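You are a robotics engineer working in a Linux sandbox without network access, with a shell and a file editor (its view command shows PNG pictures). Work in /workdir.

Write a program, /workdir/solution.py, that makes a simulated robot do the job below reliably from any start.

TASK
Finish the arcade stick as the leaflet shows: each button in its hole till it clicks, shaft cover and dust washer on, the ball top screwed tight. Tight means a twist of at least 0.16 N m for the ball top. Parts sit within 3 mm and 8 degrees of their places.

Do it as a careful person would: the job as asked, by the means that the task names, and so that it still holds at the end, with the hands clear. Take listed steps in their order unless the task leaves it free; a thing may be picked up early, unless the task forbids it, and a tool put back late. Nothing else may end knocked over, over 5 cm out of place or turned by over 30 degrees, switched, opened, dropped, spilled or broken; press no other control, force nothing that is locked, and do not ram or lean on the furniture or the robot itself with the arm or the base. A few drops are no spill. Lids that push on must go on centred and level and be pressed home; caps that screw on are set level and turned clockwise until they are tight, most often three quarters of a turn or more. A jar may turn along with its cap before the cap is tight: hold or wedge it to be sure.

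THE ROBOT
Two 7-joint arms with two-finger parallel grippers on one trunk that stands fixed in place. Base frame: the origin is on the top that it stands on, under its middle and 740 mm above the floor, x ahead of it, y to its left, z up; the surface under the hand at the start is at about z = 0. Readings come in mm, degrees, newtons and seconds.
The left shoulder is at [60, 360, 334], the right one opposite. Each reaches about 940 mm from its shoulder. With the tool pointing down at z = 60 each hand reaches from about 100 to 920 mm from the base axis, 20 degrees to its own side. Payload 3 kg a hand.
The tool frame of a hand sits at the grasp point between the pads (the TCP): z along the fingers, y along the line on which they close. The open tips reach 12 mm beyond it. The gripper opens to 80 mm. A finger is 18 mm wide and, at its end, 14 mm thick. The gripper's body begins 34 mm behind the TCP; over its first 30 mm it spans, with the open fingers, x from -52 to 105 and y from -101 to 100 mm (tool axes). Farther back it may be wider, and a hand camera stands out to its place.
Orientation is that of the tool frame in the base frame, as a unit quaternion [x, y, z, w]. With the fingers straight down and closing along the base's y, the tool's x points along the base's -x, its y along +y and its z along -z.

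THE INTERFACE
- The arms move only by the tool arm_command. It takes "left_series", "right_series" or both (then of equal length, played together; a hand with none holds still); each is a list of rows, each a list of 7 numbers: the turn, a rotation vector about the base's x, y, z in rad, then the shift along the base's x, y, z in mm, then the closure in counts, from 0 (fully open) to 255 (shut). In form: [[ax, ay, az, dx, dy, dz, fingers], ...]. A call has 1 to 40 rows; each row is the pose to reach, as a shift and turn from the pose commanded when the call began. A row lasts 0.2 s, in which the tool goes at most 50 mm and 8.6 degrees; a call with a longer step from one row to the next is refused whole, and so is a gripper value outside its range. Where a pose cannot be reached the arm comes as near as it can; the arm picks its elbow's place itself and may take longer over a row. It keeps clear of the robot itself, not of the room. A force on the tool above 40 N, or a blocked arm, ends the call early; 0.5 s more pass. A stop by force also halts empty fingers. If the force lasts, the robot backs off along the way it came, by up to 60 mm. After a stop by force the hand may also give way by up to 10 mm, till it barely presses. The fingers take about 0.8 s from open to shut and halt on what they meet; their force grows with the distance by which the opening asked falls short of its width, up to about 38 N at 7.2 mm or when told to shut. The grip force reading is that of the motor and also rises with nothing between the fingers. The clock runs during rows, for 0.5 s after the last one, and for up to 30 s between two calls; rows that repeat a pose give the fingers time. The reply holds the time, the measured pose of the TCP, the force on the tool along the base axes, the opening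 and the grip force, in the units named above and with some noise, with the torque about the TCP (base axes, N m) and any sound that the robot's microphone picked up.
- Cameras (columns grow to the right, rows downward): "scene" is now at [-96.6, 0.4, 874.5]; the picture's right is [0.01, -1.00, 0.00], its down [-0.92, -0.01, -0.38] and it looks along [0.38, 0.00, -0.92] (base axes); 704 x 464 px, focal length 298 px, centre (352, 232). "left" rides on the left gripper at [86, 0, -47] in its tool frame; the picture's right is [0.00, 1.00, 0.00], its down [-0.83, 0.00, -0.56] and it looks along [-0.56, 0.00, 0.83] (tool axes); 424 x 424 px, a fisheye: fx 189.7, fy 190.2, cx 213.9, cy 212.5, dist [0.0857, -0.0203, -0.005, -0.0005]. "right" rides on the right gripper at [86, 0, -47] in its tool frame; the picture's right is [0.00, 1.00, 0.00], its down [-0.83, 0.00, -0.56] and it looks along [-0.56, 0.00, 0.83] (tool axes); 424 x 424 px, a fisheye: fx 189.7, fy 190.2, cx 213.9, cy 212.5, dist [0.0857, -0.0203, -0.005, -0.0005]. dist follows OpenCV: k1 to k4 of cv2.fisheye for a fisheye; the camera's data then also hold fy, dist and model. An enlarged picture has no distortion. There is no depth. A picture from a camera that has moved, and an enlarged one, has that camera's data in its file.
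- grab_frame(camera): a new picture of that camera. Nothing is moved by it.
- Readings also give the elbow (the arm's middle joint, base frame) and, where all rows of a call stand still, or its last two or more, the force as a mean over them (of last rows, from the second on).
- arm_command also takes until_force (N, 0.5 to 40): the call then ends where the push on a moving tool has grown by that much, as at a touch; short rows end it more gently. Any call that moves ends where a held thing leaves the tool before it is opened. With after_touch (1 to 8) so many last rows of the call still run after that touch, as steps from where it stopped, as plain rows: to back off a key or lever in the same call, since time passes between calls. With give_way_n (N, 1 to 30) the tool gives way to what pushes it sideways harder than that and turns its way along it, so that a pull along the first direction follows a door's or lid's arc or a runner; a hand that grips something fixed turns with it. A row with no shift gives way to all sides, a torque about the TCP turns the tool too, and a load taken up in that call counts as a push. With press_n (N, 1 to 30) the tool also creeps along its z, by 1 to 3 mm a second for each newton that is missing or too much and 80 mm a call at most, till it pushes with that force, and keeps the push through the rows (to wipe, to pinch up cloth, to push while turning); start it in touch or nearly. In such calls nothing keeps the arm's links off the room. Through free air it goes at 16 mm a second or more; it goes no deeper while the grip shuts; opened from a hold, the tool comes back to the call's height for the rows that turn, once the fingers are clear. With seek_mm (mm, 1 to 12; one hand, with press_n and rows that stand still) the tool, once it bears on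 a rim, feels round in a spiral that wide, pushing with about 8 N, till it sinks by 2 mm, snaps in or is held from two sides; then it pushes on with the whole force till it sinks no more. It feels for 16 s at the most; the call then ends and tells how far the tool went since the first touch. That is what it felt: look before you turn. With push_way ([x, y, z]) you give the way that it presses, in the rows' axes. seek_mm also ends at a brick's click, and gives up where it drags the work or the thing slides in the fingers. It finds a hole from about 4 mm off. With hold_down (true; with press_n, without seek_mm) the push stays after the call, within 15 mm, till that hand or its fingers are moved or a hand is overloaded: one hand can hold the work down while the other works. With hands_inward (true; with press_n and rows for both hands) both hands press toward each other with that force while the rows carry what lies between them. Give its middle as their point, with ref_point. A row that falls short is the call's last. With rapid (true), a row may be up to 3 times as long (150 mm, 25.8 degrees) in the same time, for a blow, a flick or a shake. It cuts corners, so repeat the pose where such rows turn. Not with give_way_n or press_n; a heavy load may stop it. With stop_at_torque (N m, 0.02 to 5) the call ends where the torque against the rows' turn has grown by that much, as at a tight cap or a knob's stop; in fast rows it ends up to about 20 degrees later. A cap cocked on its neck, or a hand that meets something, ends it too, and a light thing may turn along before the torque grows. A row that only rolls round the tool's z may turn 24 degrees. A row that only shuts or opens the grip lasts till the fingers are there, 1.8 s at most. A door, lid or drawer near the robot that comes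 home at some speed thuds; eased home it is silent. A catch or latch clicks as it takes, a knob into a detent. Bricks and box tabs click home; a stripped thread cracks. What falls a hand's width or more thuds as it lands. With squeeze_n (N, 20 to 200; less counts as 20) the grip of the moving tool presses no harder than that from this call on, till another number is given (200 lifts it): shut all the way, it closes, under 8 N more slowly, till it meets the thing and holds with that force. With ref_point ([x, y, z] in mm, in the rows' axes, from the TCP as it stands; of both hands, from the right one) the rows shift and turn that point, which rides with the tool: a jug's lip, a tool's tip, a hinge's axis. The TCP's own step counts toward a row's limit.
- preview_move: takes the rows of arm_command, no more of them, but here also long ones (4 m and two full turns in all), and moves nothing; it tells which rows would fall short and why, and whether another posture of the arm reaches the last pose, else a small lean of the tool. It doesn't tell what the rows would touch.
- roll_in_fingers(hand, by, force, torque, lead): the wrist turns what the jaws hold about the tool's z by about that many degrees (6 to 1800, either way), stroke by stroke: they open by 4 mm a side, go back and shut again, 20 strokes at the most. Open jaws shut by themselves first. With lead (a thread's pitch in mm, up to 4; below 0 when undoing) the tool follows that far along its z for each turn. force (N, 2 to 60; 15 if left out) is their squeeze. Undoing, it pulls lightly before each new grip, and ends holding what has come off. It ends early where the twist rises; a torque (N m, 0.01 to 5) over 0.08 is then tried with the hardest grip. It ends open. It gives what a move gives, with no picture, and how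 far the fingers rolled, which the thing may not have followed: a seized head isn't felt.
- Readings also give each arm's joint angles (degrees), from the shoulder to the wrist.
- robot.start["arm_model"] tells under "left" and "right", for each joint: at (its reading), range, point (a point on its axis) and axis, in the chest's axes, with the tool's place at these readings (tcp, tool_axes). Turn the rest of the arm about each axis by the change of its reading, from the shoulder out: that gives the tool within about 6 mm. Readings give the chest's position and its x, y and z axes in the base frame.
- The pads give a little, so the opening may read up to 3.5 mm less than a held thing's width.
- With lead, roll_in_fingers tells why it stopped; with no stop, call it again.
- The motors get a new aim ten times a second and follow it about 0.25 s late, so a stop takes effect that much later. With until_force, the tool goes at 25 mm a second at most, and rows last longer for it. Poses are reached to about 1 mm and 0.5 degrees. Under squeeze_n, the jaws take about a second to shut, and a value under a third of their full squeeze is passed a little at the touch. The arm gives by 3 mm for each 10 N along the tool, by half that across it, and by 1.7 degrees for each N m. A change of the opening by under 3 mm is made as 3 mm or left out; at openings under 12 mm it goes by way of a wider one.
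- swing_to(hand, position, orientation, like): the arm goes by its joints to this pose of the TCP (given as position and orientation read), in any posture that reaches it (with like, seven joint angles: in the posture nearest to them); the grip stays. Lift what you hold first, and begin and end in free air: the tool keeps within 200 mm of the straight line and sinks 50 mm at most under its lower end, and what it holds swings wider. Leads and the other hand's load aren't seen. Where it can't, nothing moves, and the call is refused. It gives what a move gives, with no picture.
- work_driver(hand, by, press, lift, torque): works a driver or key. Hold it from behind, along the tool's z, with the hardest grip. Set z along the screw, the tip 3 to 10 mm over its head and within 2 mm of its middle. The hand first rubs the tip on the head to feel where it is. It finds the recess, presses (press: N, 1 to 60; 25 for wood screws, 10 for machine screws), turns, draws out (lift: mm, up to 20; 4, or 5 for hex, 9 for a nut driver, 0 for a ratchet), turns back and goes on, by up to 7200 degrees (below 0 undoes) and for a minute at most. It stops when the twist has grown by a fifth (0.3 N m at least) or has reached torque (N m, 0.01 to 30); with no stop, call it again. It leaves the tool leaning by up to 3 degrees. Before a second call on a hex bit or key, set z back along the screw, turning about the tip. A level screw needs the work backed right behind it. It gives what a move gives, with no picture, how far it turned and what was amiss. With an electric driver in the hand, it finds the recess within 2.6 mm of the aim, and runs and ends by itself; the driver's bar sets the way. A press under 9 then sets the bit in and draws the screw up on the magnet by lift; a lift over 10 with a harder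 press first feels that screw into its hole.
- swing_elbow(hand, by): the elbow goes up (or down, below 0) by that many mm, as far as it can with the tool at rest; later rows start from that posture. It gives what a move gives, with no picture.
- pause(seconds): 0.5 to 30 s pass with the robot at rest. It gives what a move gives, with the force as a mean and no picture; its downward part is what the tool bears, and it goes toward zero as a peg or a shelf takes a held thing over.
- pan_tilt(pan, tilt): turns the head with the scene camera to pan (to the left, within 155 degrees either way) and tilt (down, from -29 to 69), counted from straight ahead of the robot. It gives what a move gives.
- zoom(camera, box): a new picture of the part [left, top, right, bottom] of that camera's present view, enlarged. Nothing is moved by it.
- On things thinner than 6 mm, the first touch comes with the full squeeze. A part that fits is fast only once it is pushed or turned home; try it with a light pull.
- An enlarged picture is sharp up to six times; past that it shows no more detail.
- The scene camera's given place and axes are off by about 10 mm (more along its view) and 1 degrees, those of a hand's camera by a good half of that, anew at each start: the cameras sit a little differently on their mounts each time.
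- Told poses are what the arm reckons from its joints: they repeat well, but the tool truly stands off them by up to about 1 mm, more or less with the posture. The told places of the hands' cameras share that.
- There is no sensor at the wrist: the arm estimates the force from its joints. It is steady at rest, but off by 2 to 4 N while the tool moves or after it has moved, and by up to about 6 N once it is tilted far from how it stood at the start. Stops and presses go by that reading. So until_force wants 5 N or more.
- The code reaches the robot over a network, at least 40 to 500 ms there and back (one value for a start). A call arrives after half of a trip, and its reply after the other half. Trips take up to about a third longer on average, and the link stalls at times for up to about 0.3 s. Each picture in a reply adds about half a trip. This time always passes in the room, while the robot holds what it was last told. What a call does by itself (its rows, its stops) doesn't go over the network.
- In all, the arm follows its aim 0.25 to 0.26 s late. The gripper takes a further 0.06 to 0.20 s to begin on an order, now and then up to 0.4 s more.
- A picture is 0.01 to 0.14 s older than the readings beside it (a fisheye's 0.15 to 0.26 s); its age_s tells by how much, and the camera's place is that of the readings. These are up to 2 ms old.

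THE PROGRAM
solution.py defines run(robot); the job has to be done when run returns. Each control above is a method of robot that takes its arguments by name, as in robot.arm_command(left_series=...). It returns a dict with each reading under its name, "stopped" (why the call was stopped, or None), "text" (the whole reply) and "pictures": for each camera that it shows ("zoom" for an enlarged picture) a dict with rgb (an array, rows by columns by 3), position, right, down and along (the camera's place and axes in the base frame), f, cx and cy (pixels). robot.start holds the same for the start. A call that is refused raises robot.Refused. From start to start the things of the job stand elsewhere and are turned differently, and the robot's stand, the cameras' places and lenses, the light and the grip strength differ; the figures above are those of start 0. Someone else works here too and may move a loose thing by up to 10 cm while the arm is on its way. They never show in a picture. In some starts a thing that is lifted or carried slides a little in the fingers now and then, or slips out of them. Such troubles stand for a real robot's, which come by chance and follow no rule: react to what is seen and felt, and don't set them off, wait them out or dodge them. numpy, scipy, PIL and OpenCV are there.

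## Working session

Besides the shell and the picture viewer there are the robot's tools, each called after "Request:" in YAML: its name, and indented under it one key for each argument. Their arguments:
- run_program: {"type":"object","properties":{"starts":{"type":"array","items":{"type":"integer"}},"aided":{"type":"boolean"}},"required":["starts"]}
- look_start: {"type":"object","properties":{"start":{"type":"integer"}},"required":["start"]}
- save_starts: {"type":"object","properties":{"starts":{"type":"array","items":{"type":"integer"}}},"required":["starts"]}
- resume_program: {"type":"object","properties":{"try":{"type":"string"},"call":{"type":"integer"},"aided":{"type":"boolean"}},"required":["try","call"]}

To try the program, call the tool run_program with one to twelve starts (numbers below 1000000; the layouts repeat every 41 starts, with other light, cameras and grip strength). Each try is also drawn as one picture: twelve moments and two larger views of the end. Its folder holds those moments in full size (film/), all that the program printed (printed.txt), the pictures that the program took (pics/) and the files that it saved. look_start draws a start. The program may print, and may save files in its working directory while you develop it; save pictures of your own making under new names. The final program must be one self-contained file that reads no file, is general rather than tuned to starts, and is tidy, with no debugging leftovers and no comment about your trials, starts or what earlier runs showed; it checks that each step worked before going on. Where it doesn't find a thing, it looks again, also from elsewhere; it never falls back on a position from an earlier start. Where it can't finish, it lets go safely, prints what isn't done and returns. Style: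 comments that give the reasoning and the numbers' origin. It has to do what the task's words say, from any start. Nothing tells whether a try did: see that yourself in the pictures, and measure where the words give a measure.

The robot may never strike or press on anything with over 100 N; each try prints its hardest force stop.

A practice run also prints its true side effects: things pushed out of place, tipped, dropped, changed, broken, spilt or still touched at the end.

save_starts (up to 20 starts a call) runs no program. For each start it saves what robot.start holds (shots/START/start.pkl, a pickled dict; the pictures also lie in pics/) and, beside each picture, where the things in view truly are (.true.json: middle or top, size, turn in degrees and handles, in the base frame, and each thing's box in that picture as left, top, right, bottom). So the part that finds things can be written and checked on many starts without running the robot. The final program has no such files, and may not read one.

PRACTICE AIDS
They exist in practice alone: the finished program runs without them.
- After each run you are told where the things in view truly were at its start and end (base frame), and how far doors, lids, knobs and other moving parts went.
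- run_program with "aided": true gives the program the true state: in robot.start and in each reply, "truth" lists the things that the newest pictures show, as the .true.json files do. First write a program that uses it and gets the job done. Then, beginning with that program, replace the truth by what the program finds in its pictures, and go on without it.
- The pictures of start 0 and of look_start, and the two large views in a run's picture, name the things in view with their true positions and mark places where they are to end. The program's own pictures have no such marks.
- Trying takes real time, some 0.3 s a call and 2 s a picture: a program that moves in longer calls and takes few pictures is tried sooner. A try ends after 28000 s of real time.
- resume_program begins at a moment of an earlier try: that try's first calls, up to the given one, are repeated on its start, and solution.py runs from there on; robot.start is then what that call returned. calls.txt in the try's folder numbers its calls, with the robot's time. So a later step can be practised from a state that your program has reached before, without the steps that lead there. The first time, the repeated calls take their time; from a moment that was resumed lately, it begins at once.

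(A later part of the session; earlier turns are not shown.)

View /workdir/pics/a.png

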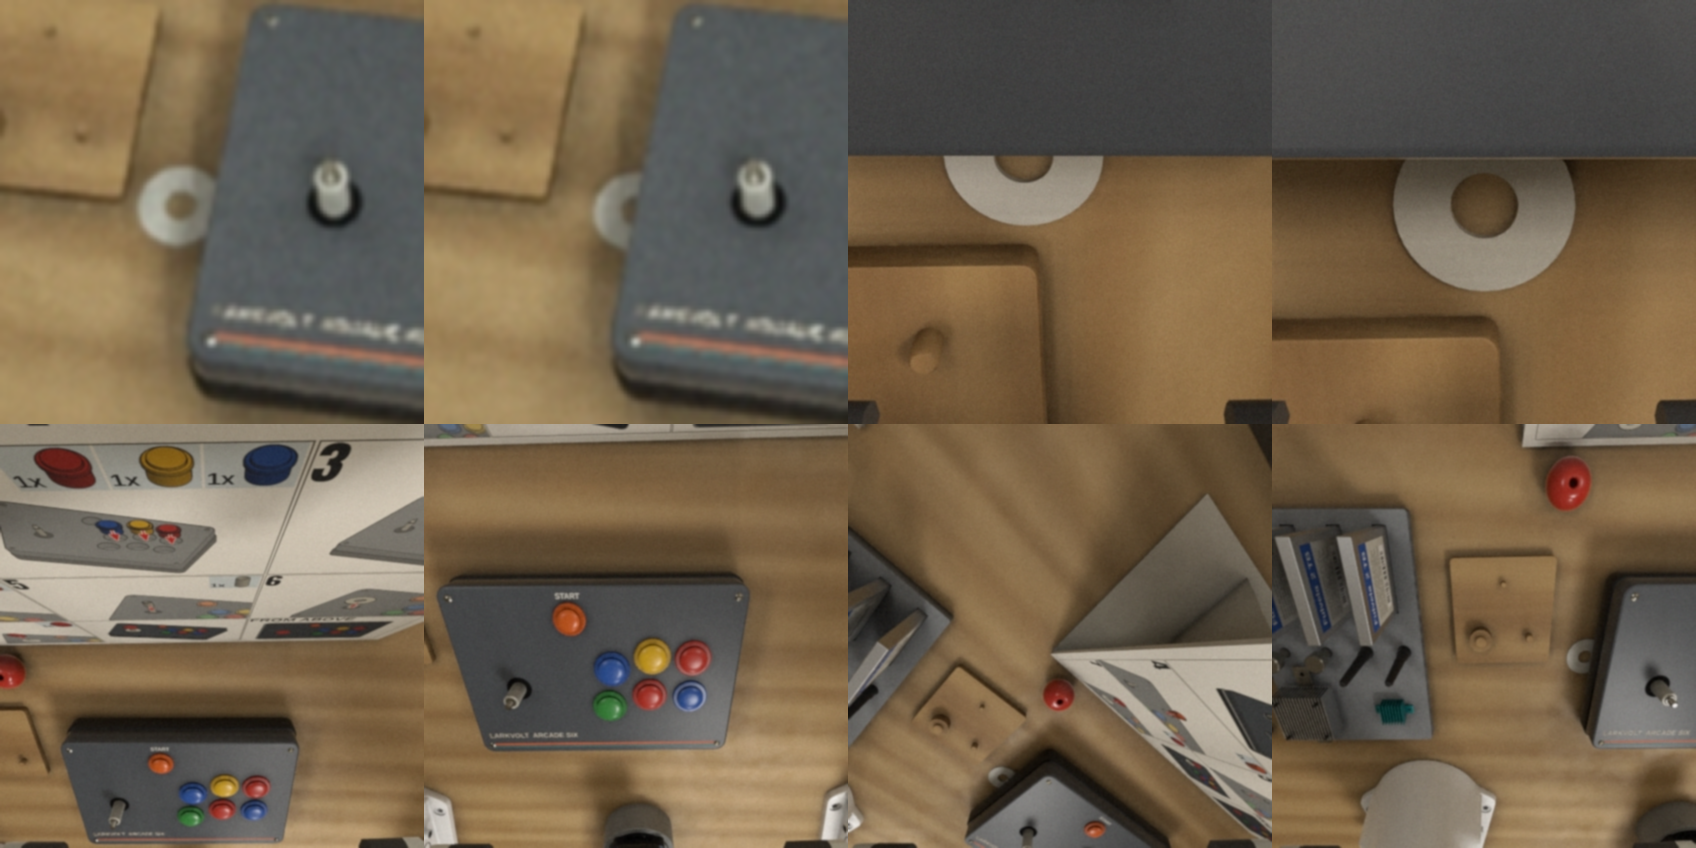

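```bash
cd /workdir; ls; ls src dev tools; wc -l src/*.py; cat dev/build.sh; cat src/a_geometry.py src/b_things.py
```

```text
__pycache__
dev
pics
runs
shots
solution.py
src
start0
tools
dev:
ba1.pkl
ba1.py
base.py
build.sh
chroma.py
fk.py
hook.py
lib.py
mkwhite.py
picio.py
prof.py
t1.py
t10.py
t11.py
t12.py
t13.py
t2.py
t20.py
t21.py
t22.py
t23.py
t24.py
t25.py
t26.py
t27.py
t28.py
t29.py
t3.py
t30.py
t4.py
t5.py
t6.py
t7.py
t8.py
t9.py
trace.py
x1.py
x2.py
x3.py
x4.py
x5.py
x6.py
x7.py
x8.py
x9.py

src:
a_geometry.py
b_things.py
c_vision.py
d_arms.py
e_table.py
f_planning.py
g_job.py

tools:
ed.py
f.sh
mont.py
resume.py
show.sh
stats.py
  132 src/a_geometry.py
  226 src/b_things.py
  194 src/c_vision.py
  270 src/d_arms.py
  251 src/e_table.py
  282 src/f_planning.py
  439 src/g_job.py
 1794 total
#!/bin/bash
# usage: build.sh [extra files...]  -> solution.py = src + extras
cd /workdir; cat src/*.py "$@" > solution.py; python3 -m py_compile solution.py && wc -l solution.py
"""Finish the arcade stick: seven buttons, shaft cover, dust washer and ball top.

The scene camera maps the table. The hand cameras, first calibrated on the holes of the case,
measure each part before it is taken, again in the fingers, and again where it was put. A part
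that cannot go in as it is held is set down upright on a free spot and taken anew.
Lengths are in mm, angles in degrees, forces in N; places are in the base frame.
"""
import copy
import heapq
from collections import namedtuple
from contextlib import suppress
from functools import cached_property, lru_cache
from itertools import product

import cv2
import numpy as np
from scipy.ndimage import binary_fill_holes
from scipy.spatial.transform import Rotation


class Setback(Exception):
    """A step did not go as planned; the job looks again and starts that step over."""


def expect(condition, trouble):
    if not condition:
        raise Setback(trouble)


# ------------------------------------------------------------------------------------ geometry

EX, EY, UP = np.eye(3)


def unit(v):
    return v / (np.linalg.norm(v, axis=-1, keepdims=True) + 1e-12)


def distance(a, b):
    return float(np.linalg.norm(np.subtract(a, b)))


def angle(a, b):
    return float(np.degrees(np.arccos(np.clip(unit(a) @ unit(b), -1, 1))))


def wrap(degrees):
    return (degrees + 180) % 360 - 180


def heading(v):
    return float(np.degrees(np.arctan2(v[1], v[0])))


def spin(vector):
    return cv2.Rodrigues(np.array(vector, float))[0]


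def turn(axis, degrees):
    return spin(np.radians(degrees) * axis)


def axes_about(z):
    """Right-handed axes (columns) whose third is z."""
    z = unit(z)
    x = unit(np.cross(EY if abs(z[1]) < 0.9 else EX, z))
    return np.column_stack([x, np.cross(z, x), z])


def at_height(point, z):
    return np.array([point[0], point[1], z], float)


def circle(count):
    a = np.linspace(0, 2 * np.pi, count, endpoint=False)
    return np.column_stack([np.cos(a), np.sin(a), np.zeros(count)])


def grid(*ticks):
    return np.stack(np.meshgrid(*ticks, indexing="ij"), -1).reshape(-1, len(ticks))


def disc(radius):
    """A round kernel; the radius is in pixels."""
    size = 2 * int(round(radius)) + 1
    return cv2.getStructuringElement(cv2.MORPH_ELLIPSE, (size, size))


class Body:
    """Something with a place (at) and axes of its own (the columns of axes)."""

    def __init__(self, at, axes=np.eye(3)):
        self.at, self.axes = np.array(at, float), axes

    def local(self, points):
        return (points - self.at) @ self.axes

    def world(self, points):
        return self.at + np.asarray(points) @ self.axes.T

    def placed(self, at, axes=None):
        other = copy.copy(self)
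        other.at, other.axes = np.array(at, float), self.axes if axes is None else axes
        return other

    def moved(self, step):
        """Shifted by step[:3] and turned about its own place by the rotation vector step[3:]."""
        return self.placed(self.at + step[:3], spin(step[3:]) @ self.axes)

    def seen_from(self, frame):
        return self.placed(frame.local(self.at), frame.axes.T @ self.axes)

    def carried_by(self, frame):
        return self.placed(frame.world(self.at), frame.axes @ self.axes)


class Box(Body):
    def __init__(self, x, y, z):
        spans = np.sort(np.array([x, y, z], float))
        super().__init__(spans.mean(1))
        self.half = (spans[:, 1] - spans[:, 0]) / 2

    def blocks(self, points, eye):
        """Whether it stands between each point and the eye."""
        start = self.local(points)
        way = self.local(eye) - start + 1e-9
        first, last = np.sort([(-self.half - start) / way, (self.half - start) / way], 0)
        return np.maximum(first.max(-1), 0) < np.minimum(last.min(-1), 1)

    def skin(self, spacing):
        points = grid(*[np.linspace(-h, h, int(np.ceil(2 * h / spacing)) + 1) for h in self.half])
        return self.world(points[np.isclose(np.abs(points), self.half).any(1)])


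# ---------------------------------------------------------------------------------- the things

class Shape:
    """A turned shape: its outer profile as (radius, height above its middle), from the foot up.

    grip is the height at which the pads take it, topple the tilt from which it still settles
    upright when let go (about half of its tipping angle), bore the radius of a through hole.
    """

    def __init__(self, profile, grip, topple, bore=0.):
        self.r, self.h = np.array(profile, float).T
        self.grip, self.topple, self.bore = grip, topple, bore
        self.radius, self.foot, self.top = self.r.max(), self.h[0], self.h[-1]


def button_shape(less):
    """Body, flange and domed cap; the small button is the large one with 3 mm less radius."""
    profile = [(13.3, 0), (14.75, 1.5), (14.75, 20.4), (16.5, 20.4), (16.5, 24), (15.5, 24.8),
               (12.4, 24.8), (12.4, 27.2), (11.3, 28.1), (5, 29.1)]
    return Shape([(r - less, h - 14.5) for r, h in profile], grip=7.7, topple=15)


# All sizes were measured in calibrated pictures of the parts.
LARGE, SMALL = button_shape(0), button_shape(3)
TUBE = Shape([(6.5, -13.5), (6.5, 13.5)], grip=6, topple=7, bore=4.8)
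RING = Shape([(19, -1), (19, 1)], grip=0, topple=40, bore=7.2)
# The ball is a sphere of 35 mm, cut flat 15.5 mm under its middle, where its hole is.
SPHERE = Shape([(17.5 * np.cos(a), 17.5 * np.sin(a)) for a in np.linspace(-1.088, 1.56, 22)],
               grip=0, topple=20)
SOCKET = 3.2  # the radius of that hole
SHAFT = Shape([(4.5, 0), (4.5, 28), (3, 28), (3, 37)], grip=0, topple=0)

Kind = namedtuple("Kind", "name colour shape")
RED, YELLOW, BLUE, GREEN = (Kind(f"{colour} button", colour, LARGE)
                            for colour in ("red", "yellow", "blue", "green"))
ORANGE = Kind("orange button", "orange", SMALL)
COVER = Kind("shaft cover", "white", TUBE)
WASHER = Kind("dust washer", "white", RING)
BALL = Kind("ball top", "red", SPHERE)
STICK = Kind("shaft", "white", SHAFT)

# The leaflet's steps in its order. A seat is where the part's middle ends, from the middle of
# the panel: to the right, toward the START hole, and up.
Step = namedtuple("Step", "kind seat")
STEPS = [Step(RED, (86, 22, -5.9)), Step(YELLOW, (49, 24, -5.9)), Step(BLUE, (12, 12, -5.9)),
         Step(BLUE, (86, -17, -5.9)), Step(RED, (47, -15, -5.9)), Step(GREEN, (8, -27, -5.9)),
         Step(ORANGE, (-22, 58, -5.9)),
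         Step(COVER, (-78, -8, 13.5)), Step(WASHER, (-78, -8, 1)), Step(BALL, (-78, -8, 44))]
BUTTON_STEPS, (COVER_STEP, WASHER_STEP, BALL_STEP) = STEPS[:7], STEPS[7:]
PANEL = 52.5  # height of the panel over the table

# Points on the edges that a camera should see, the directions across them (outward), and the
# colour on their inner side.
Edges = namedtuple("Edges", "points normals colour")


def ring_edges(middle, axes, radius, eye, colour):
    out = circle(40 if radius > 6 else 24) @ axes.T
    points = middle + radius * out
    return Edges(points, unit(np.cross(np.cross(axes[:, 2], out), eye - points))
                 * np.sign((eye - middle) @ axes[:, 2]), colour)


def line_edges(start, end, normal, eye, colour):
    points = np.linspace(start, end, int(distance(start, end) / 4))
    across = unit(np.cross(end - start, eye - points))
    return Edges(points, across * np.sign(across @ normal)[:, None], colour)


class Part(Body):
    def __init__(self, kind, at, axis=UP):
        super().__init__(at, axes_about(np.asarray(axis, float)))
        self.kind, self.shape, self.colour = kind, kind.shape, kind.colour

    @property
    def axis(self):
        return self.axes[:, 2]

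    @property
    def foot(self):
        return self.at + self.shape.foot * self.axis

    @property
    def tilt(self):
        tilt = angle(self.axis, UP)
        return min(tilt, 180 - tilt) if self.shape.bore else tilt

    @property
    def depth(self):
        """How far its lowest point lies under its middle."""
        rise = self.axis[2]
        return float((self.shape.r * np.sqrt(max(0., 1 - rise ** 2)) - self.shape.h * rise).max())

    def ends(self):
        """Cover and washer are alike at both ends, so either may count as the top."""
        return [self, Part(self.kind, self.at, -self.axis)] if self.shape.bore else [self]

    def resting(self, level):
        return self.placed(at_height(self.at, level + self.depth))

    def skin(self):
        s = self.shape
        rings = zip(np.r_[s.r[0] / 2, s.r, s.r[-1] / 2], np.r_[s.foot, s.h, s.top])
        return self.world(np.vstack([r * circle(16) + h * UP for r, h in rings]))

    def blocks(self, points, eye):
        s, way = self.shape, unit(eye - points)
        nearest = ((self.at - points) * way).sum(1)
        # Starting 1 mm out and allowing 0.2 mm keeps an edge from hiding itself.
        steps = np.maximum(nearest + np.linspace(-1, 1, 25)[:, None] * max(s.radius, s.top), 1)
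        p = self.local(points + steps[..., None] * way)
        r = np.hypot(p[..., 0], p[..., 1])
        return ((r < np.interp(p[..., 2], s.h, s.r, left=0, right=0) - 0.2) & (r > s.bore)).any(0)

    def edges(self, eye):
        """Its outline, where the surface turns away from the eye, and the mouth of its bore."""
        s, e = self.shape, self.local(eye)
        if s is SPHERE:
            sight = axes_about(eye - self.at)
            back = s.radius ** 2 / distance(eye, self.at)
            rim = ring_edges(self.at + back * sight[:, 2], sight,
                             np.sqrt(s.radius ** 2 - back ** 2), eye, self.colour)
            socket = ring_edges(self.foot, self.axes, SOCKET, eye, "dark")
            return [rim, socket] if e[2] < s.foot else [rim]
        r, h = np.r_[0, s.r, 0], np.r_[s.foot, s.h, s.top]
        lengths = np.hypot(np.diff(r), np.diff(h))
        out, up = np.diff(h) / lengths, -np.diff(r) / lengths
        around = circle(56 if s.radius > 10 else 24)  # points about as dense as along its sides
        points, normals = [], []
        facing = out[:, None] * (around @ e - r[:-1, None]) + (up * (e[2] - h[:-1]))[:, None] > 0
        for k in range(1, len(lengths)):
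            if up[k] * out[k - 1] - out[k] * up[k - 1] > 0:  # a convex corner
                way = around[facing[k - 1] != facing[k]]
                p = r[k] * way + h[k] * UP
                n = unit(np.cross(np.cross(UP, way), e - p))
                mean = (out[k - 1] + out[k]) * way + (up[k - 1] + up[k]) * UP
                points.append(p)
                normals.append(n * np.sign((n * mean).sum(1))[:, None])
        for k in np.flatnonzero(out > 0.3):
            cosine = (r[k] - up[k] * (e[2] - h[k]) / out[k]) / max(np.hypot(*e[:2]), 1e-6)
            for side in (-1, 1) if abs(cosine) < 1 else ():
                way = turn(UP, heading(e) + side * np.degrees(np.arccos(cosine)))[:, 0]
                t = (np.arange(0.75, lengths[k], 1.5) / lengths[k])[:, None]
                points.append((r[k] + t * (r[k + 1] - r[k])) * way
                              + (h[k] + t * (h[k + 1] - h[k])) * UP)
                normals.append(np.tile(out[k] * way + up[k] * UP, (len(t), 1)))
        points, normals = self.world(np.vstack(points)), np.vstack(normals) @ self.axes.T
        # An edge with the part itself behind it hardly shows.
        shows = ~self.blocks(points + 0.8 * normals, 2 * points - eye)
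        found = [Edges(points[shows], normals[shows], self.colour)]
        if s.bore and abs(e[2]) > s.top:
            mouth = self.world(np.sign(e[2]) * s.top * UP)
            found.append(ring_edges(mouth, self.axes, s.bore, eye,
                                    "dark" if self.colour == "white" else "any"))
        return found


class Case(Body):
    """Its place is the middle of its panel. done lists the steps whose parts are on it."""
    HALF = np.array([132., 87.])
    STRIPE = (112., -73.4, 1.4)  # the orange line: half length, place, half width
    DISC = 12.  # radius of the black disc round the shaft

    def __init__(self, at, yaw, done):
        super().__init__(at_height(at, PANEL), turn(UP, yaw))
        self.done = done

    def seated(self, step):
        return Part(step.kind, self.world(step.seat))

    def mouth(self, step):
        return self.world(at_height(step.seat, 0))

    def fittings(self):
        return [self.seated(step) for step in self.done] + [Part(STICK, self.mouth(COVER_STEP))]

    def block(self):
        x, y = self.HALF
        return Box((-x, x), (-y, y), (-PANEL, -1.5)).carried_by(self)

    def covers(self, point, margin=0.):
        return bool((np.abs(self.local(point)[:2]) < self.HALF + margin).all())

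    def blocks(self, points, eye):
        return np.any([thing.blocks(points, eye) for thing in [self.block(), *self.fittings()]], 0)

    def edges(self, eye):
        half, v, width = self.STRIPE
        found = [line_edges(self.world([-half, v + side * width, 0]),
                            self.world([half, v + side * width, 0]),
                            side * self.axes[:, 1], eye, "bright") for side in (-1, 1)]
        for step in BUTTON_STEPS:
            if step in self.done:
                for points, normals, colour in self.seated(step).edges(eye):
                    shows = points[:, 2] > self.at[2]
                    found.append(Edges(points[shows], normals[shows], colour))
            else:
                found.append(ring_edges(self.mouth(step) - 0.7 * UP, self.axes,
                                        step.kind.shape.r[1] + 0.3, eye, "dark"))
        if WASHER_STEP in self.done:
            return found + self.seated(WASHER_STEP).edges(eye)[:1]
        return found + [ring_edges(self.mouth(COVER_STEP), self.axes, self.DISC, eye, "dark")]


class Board(Body):
    """The wooden board with three pegs on which the washer lies; its place is the washer's peg."""
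    X, Y, HEIGHT = (-26., 70.), (-28., 72.), 10.
    SEAT = 22.  # how high the washer lies
    PEGS, PEG_HEIGHT = np.array([(0., 0., 0.), (24., 47., 0.), (47., 1., 0.)]), 26.

    def corners(self):
        return self.world([(self.X[i], self.Y[j], 0) for i, j in ((0, 0), (1, 0), (1, 1), (0, 1))])

    def covers(self, point):
        x, y, _ = self.local(point)
        return self.X[0] < x < self.X[1] and self.Y[0] < y < self.Y[1]

    def edges(self, eye):
        corners = self.corners() + self.HEIGHT * UP
        return [line_edges(a, b, np.cross(b - a, UP), eye, "any")
                for a, b in zip(corners, np.roll(corners, -1, 0))]

    def blocks(self, points, eye):
        return Box(self.X, self.Y, (0, self.HEIGHT - 1)).carried_by(self).blocks(points, eye)
```

```bash
cd /workdir; cat src/c_vision.py
```

```text
# ------------------------------------------------------------------------- measuring by camera

# Colours as (log red/green, log green/blue), which shading hardly changes; read off pictures.
COLOURS = [("table", 0.25, 0.42), ("table", 0.30, 0.58), ("white", 0.02, 0.02),
           ("white", 0.10, 0.12), ("teal", -0.7, 0.0), ("red", 1.0, 0.2), ("red", 1.0, 0.48),
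           ("red", 0.7, 0.1), ("orange", 0.72, 0.78), ("orange", 0.63, 0.47),
           ("yellow", 0.27, 1.1), ("green", -0.45, 0.6), ("blue", -0.3, -0.42)]
COLOUR_NAMES = np.array([c[0] for c in COLOURS])
COLOUR_VALUES = np.array([c[1:] for c in COLOURS], np.float32)


def chroma(rgb):
    logs = np.log(np.maximum(rgb, 0) + 6)  # the 6 tames the grain in dark pixels
    return logs[..., :2] - logs[..., 1:]


def colour_gap(rgb, colour):
    values = COLOUR_VALUES[COLOUR_NAMES == colour]
    return np.linalg.norm(chroma(rgb)[..., None, :] - values, axis=-1).min(-1)


def name_colours(rgb, cast=0.):
    """The name of each pixel's nearest colour."""
    gaps = ((chroma(rgb)[..., None, :] - cast - COLOUR_VALUES) ** 2).sum(-1)
    return COLOUR_NAMES[gaps.argmin(-1)]


class View(Body):
    """A picture without distortion. Its axes are right, down and along; screens are the things
    that may stand in the way of what is looked at."""

    def __init__(self, rgb, at, axes, f, centre, screens=()):
        super().__init__(at, axes)
        self.rgb, self.f, self.centre, self.screens = rgb, f, np.array(centre), list(screens)

    def pixels(self, points):
        p = self.local(points)
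        return self.centre + self.f * p[..., :2] / np.maximum(p[..., 2:], 1)

    def rays(self, pixels):
        p = (np.asarray(pixels) - self.centre) / self.f
        return unit(np.concatenate([p, np.ones_like(p[..., :1])], -1) @ self.axes.T)

    def on_level(self, pixels, z):
        rays = self.rays(pixels)
        return self.at + rays * (z - self.at[2]) / rays[..., 2:]

    def shows(self, points, margin=3):
        pixels = self.pixels(points)
        return ((pixels > margin) & (pixels < np.array(self.rgb.shape[1::-1]) - margin)).all(-1)

    def sample(self, points):
        pixels = (self.pixels(points) - 0.5).astype(np.float32)
        return cv2.remap(self.rgb, pixels, None, cv2.INTER_CUBIC, borderMode=cv2.BORDER_REPLICATE)

    def hidden(self, points, screens):
        blocked = np.zeros(len(points), bool)
        for screen in screens:
            blocked |= screen.blocks(points, self.at)
        return blocked


def trace(view, body, reach, screens=()):
    """Looks across each visible edge of the body, up to reach either way, for the real edge.

    Gives the points, their normals, how far out the real edges lie, and how sure each is (0..1).
    """
    found = [(np.zeros((0, 3)), np.zeros((0, 3)), np.zeros(0), np.zeros(0))]
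    groups = body.edges(view.at)
    every = np.vstack([group.points for group in groups])
    seen = view.shows(every)
    seen[seen] = ~view.hidden(every[seen], [body, *view.screens, *screens])
    ends = np.cumsum([len(group.points) for group in groups])
    for (points, normals, colour), keep in zip(groups, np.split(seen, ends[:-1])):
        if not keep.any():
            continue
        points, normals = points[keep], normals[keep]
        pixel = view.local(points)[:, 2].mean() / view.f
        pace = max(pixel / 2, reach / 16, 0.12)
        count = int(np.ceil(reach / pace)) + 1
        offsets = pace * np.arange(-count, count + 1)

        def across(by):
            rgb = view.sample(points[:, None] + (offsets + by)[:, None] * normals[:, None])
            return np.maximum(cv2.GaussianBlur(rgb, (7, 1), 1.2), 0)

        change = (across(pace) - across(-pace)) / (across(0).mean(1, keepdims=True) + 30)
        strength = np.abs(change).sum(-1)
        if colour in ("dark", "bright"):
            strength = np.maximum(change.sum(-1) * (1 if colour == "dark" else -1), 0)
        elif colour == "white":  # even in its shade it has more blue than the wood or the panel
            strength = np.maximum(-3 * change[..., 2], 0)
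        elif colour != "any":
            # Glare bleaches the outer millimetre of a glossy part, so its colour counts deeper in.
            inside = np.minimum(*[colour_gap(across(-4 * pace - d), colour) for d in (0, 1.5)])
            strength *= np.clip((colour_gap(across(4 * pace), colour) - inside) / 0.3, 0, 1)
        # Of two like edges the nearer one wins.
        best = np.argmax(strength * np.exp(-0.7 * (offsets / reach) ** 2), 1)
        inner = np.clip(best, 1, len(offsets) - 2)
        before, peak, after = (strength[np.arange(len(best)), inner + k] for k in (-1, 0, 1))
        between = np.clip((after - before) / (4 * peak - 2 * before - 2 * after + 1e-6), -1, 1)
        sure = peak ** 2 / (peak ** 2 + 0.08 ** 2) * (best == inner)  # 0.08 is twice the grain
        found.append((points, normals, offsets[inner] + pace * between, sure))
    return [np.concatenate(column) for column in zip(*found)]


def levers(points, normals, pivot):
    """How far each edge goes outward for a shift of its body, and for a turn about the pivot."""
    return np.hstack([normals, np.cross(points - pivot, normals)])


def robust_step(rows, offsets, sure, reach, spread, strayed):
    """The step that best explains the offsets, with stray edges weighed down. The unknowns have
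    already strayed so far from their first guess, which is good to within spread."""
    scale = max(reach / 4, 0.2)
    step, weights = np.zeros(len(spread)), sure
    for _ in range(6):
        # Neighbouring edge points share their errors, so each counts as good to 1 mm only.
        normal = rows.T @ (weights[:, None] * rows) + np.diag(spread ** -2.)
        step = np.linalg.solve(normal, rows.T @ (weights * offsets) - strayed / spread ** 2)
        weights = sure / (1 + ((offsets - rows @ step) / scale) ** 2) ** 2
    return step


def support(views, body, screens=()):
    """The share of the body's visible edges that the pictures confirm."""
    total = count = 0
    for view in views:
        near = max(0.5, distance(view.at, body.at) / view.f)
        _, _, offsets, sure = trace(view, body, 2.5 * near, screens)
        total += (sure * np.exp(-0.5 * (offsets / near) ** 2)).sum()
        count += len(sure)
    return total / max(count, 30)


def fit(views, body, shift, tilt, reaches=(4, 2.5, 1.5, 1), screens=(), frame=np.eye(3)):
    """Moves the body till its edges lie on those in the pictures. shift and tilt tell how far
    it may be from the guess, along and about the axes of frame."""
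    spread = np.r_[np.broadcast_to(shift, 3), np.radians(np.broadcast_to(tilt, 3))]
    basis, strayed = np.kron(np.eye(2), frame), np.zeros(6)
    for reach in reaches:
        traces = [trace(view, body, reach, screens) for view in views]
        points, normals, offsets, sure = map(np.concatenate, zip(*traces))
        step = robust_step(levers(points, normals, body.at) @ basis, offsets, sure, reach,
                           spread, strayed)
        strayed += step
        body = body.moved(basis @ step)
    return body


def find_socket(view, ball):
    """The ball, turned so that its hole is where the picture shows it; None if it shows none."""
    # Seen more than 65 degrees off its axis, the hole is too thin a slit.
    sight = axes_about(view.at - ball.at)
    turns = [v for v in grid(*[np.radians(np.arange(-66, 67, 2.5))] * 2, [0.]) if v @ v < 1.3]
    frames = np.array([sight @ spin(v) for v in turns])
    flat = np.vstack([0.5 * SOCKET * circle(6), 1.7 * SOCKET * circle(12)]) - SPHERE.foot * UP
    points = ball.at + np.einsum("nij,kj->nki", frames, flat)
    rgb = view.sample(points)
    dark = (rgb[:, :6, 0].mean(1) + 3) / (np.sort(rgb[:, 6:, 0])[:, 2] + 3)
    hidden = view.hidden(points[:, :6].reshape(-1, 3), view.screens).reshape(-1, 6).any(1)
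    dark[hidden | ((name_colours(rgb[:, 6:]) == "red").mean(1) < 0.6)] = 1
    if dark.min() > 0.75:  # shading alone gives 0.9 and more, the hole about 0.5
        return None
    ball = Part(BALL, ball.at, -frames[dark.argmin()][:, 2])
    return fit([view], ball, 1, 10, (2, 1.5, 1, 1))


def calibrate(views, case, error, spread, case_spread):
    """Finds the camera's error and the case's place with which all views agree on its edges.
    The views stand where the camera was told to be; the spreads tell what to trust how far."""
    spread = np.r_[np.repeat(spread, 3), case_spread, case_spread, 0.01, 0.01, 0.01, case_spread / 3]
    spread[[3, 4, 5, 9, 10, 11]] *= np.pi / 180
    strayed = np.r_[error, np.zeros(6)]
    for reach in (10, 8, 5, 3, 2, 1.5, 1, 1):
        rows, traces = [], []
        for view in views:
            view = corrected(view, strayed[:6])
            points, normals, *found = trace(view, case, max(reach, 1.5 * view.at[2] / view.f))
            rows.append(np.hstack([-levers(points, normals, view.at) @ np.kron(np.eye(2), view.axes),
                                   levers(points, normals, case.at)]))
            traces.append(found)
        step = robust_step(np.vstack(rows), *map(np.concatenate, zip(*traces)), reach, spread,
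                           strayed)
        strayed += step
        case = case.moved(step[6:])
    return strayed[:6], case


def corrected(camera, error):
    """The camera where it truly is; the error is a shift and a turn in its own axes."""
    return camera.placed(camera.world(error[:3]), camera.axes @ spin(error[3:]))
```

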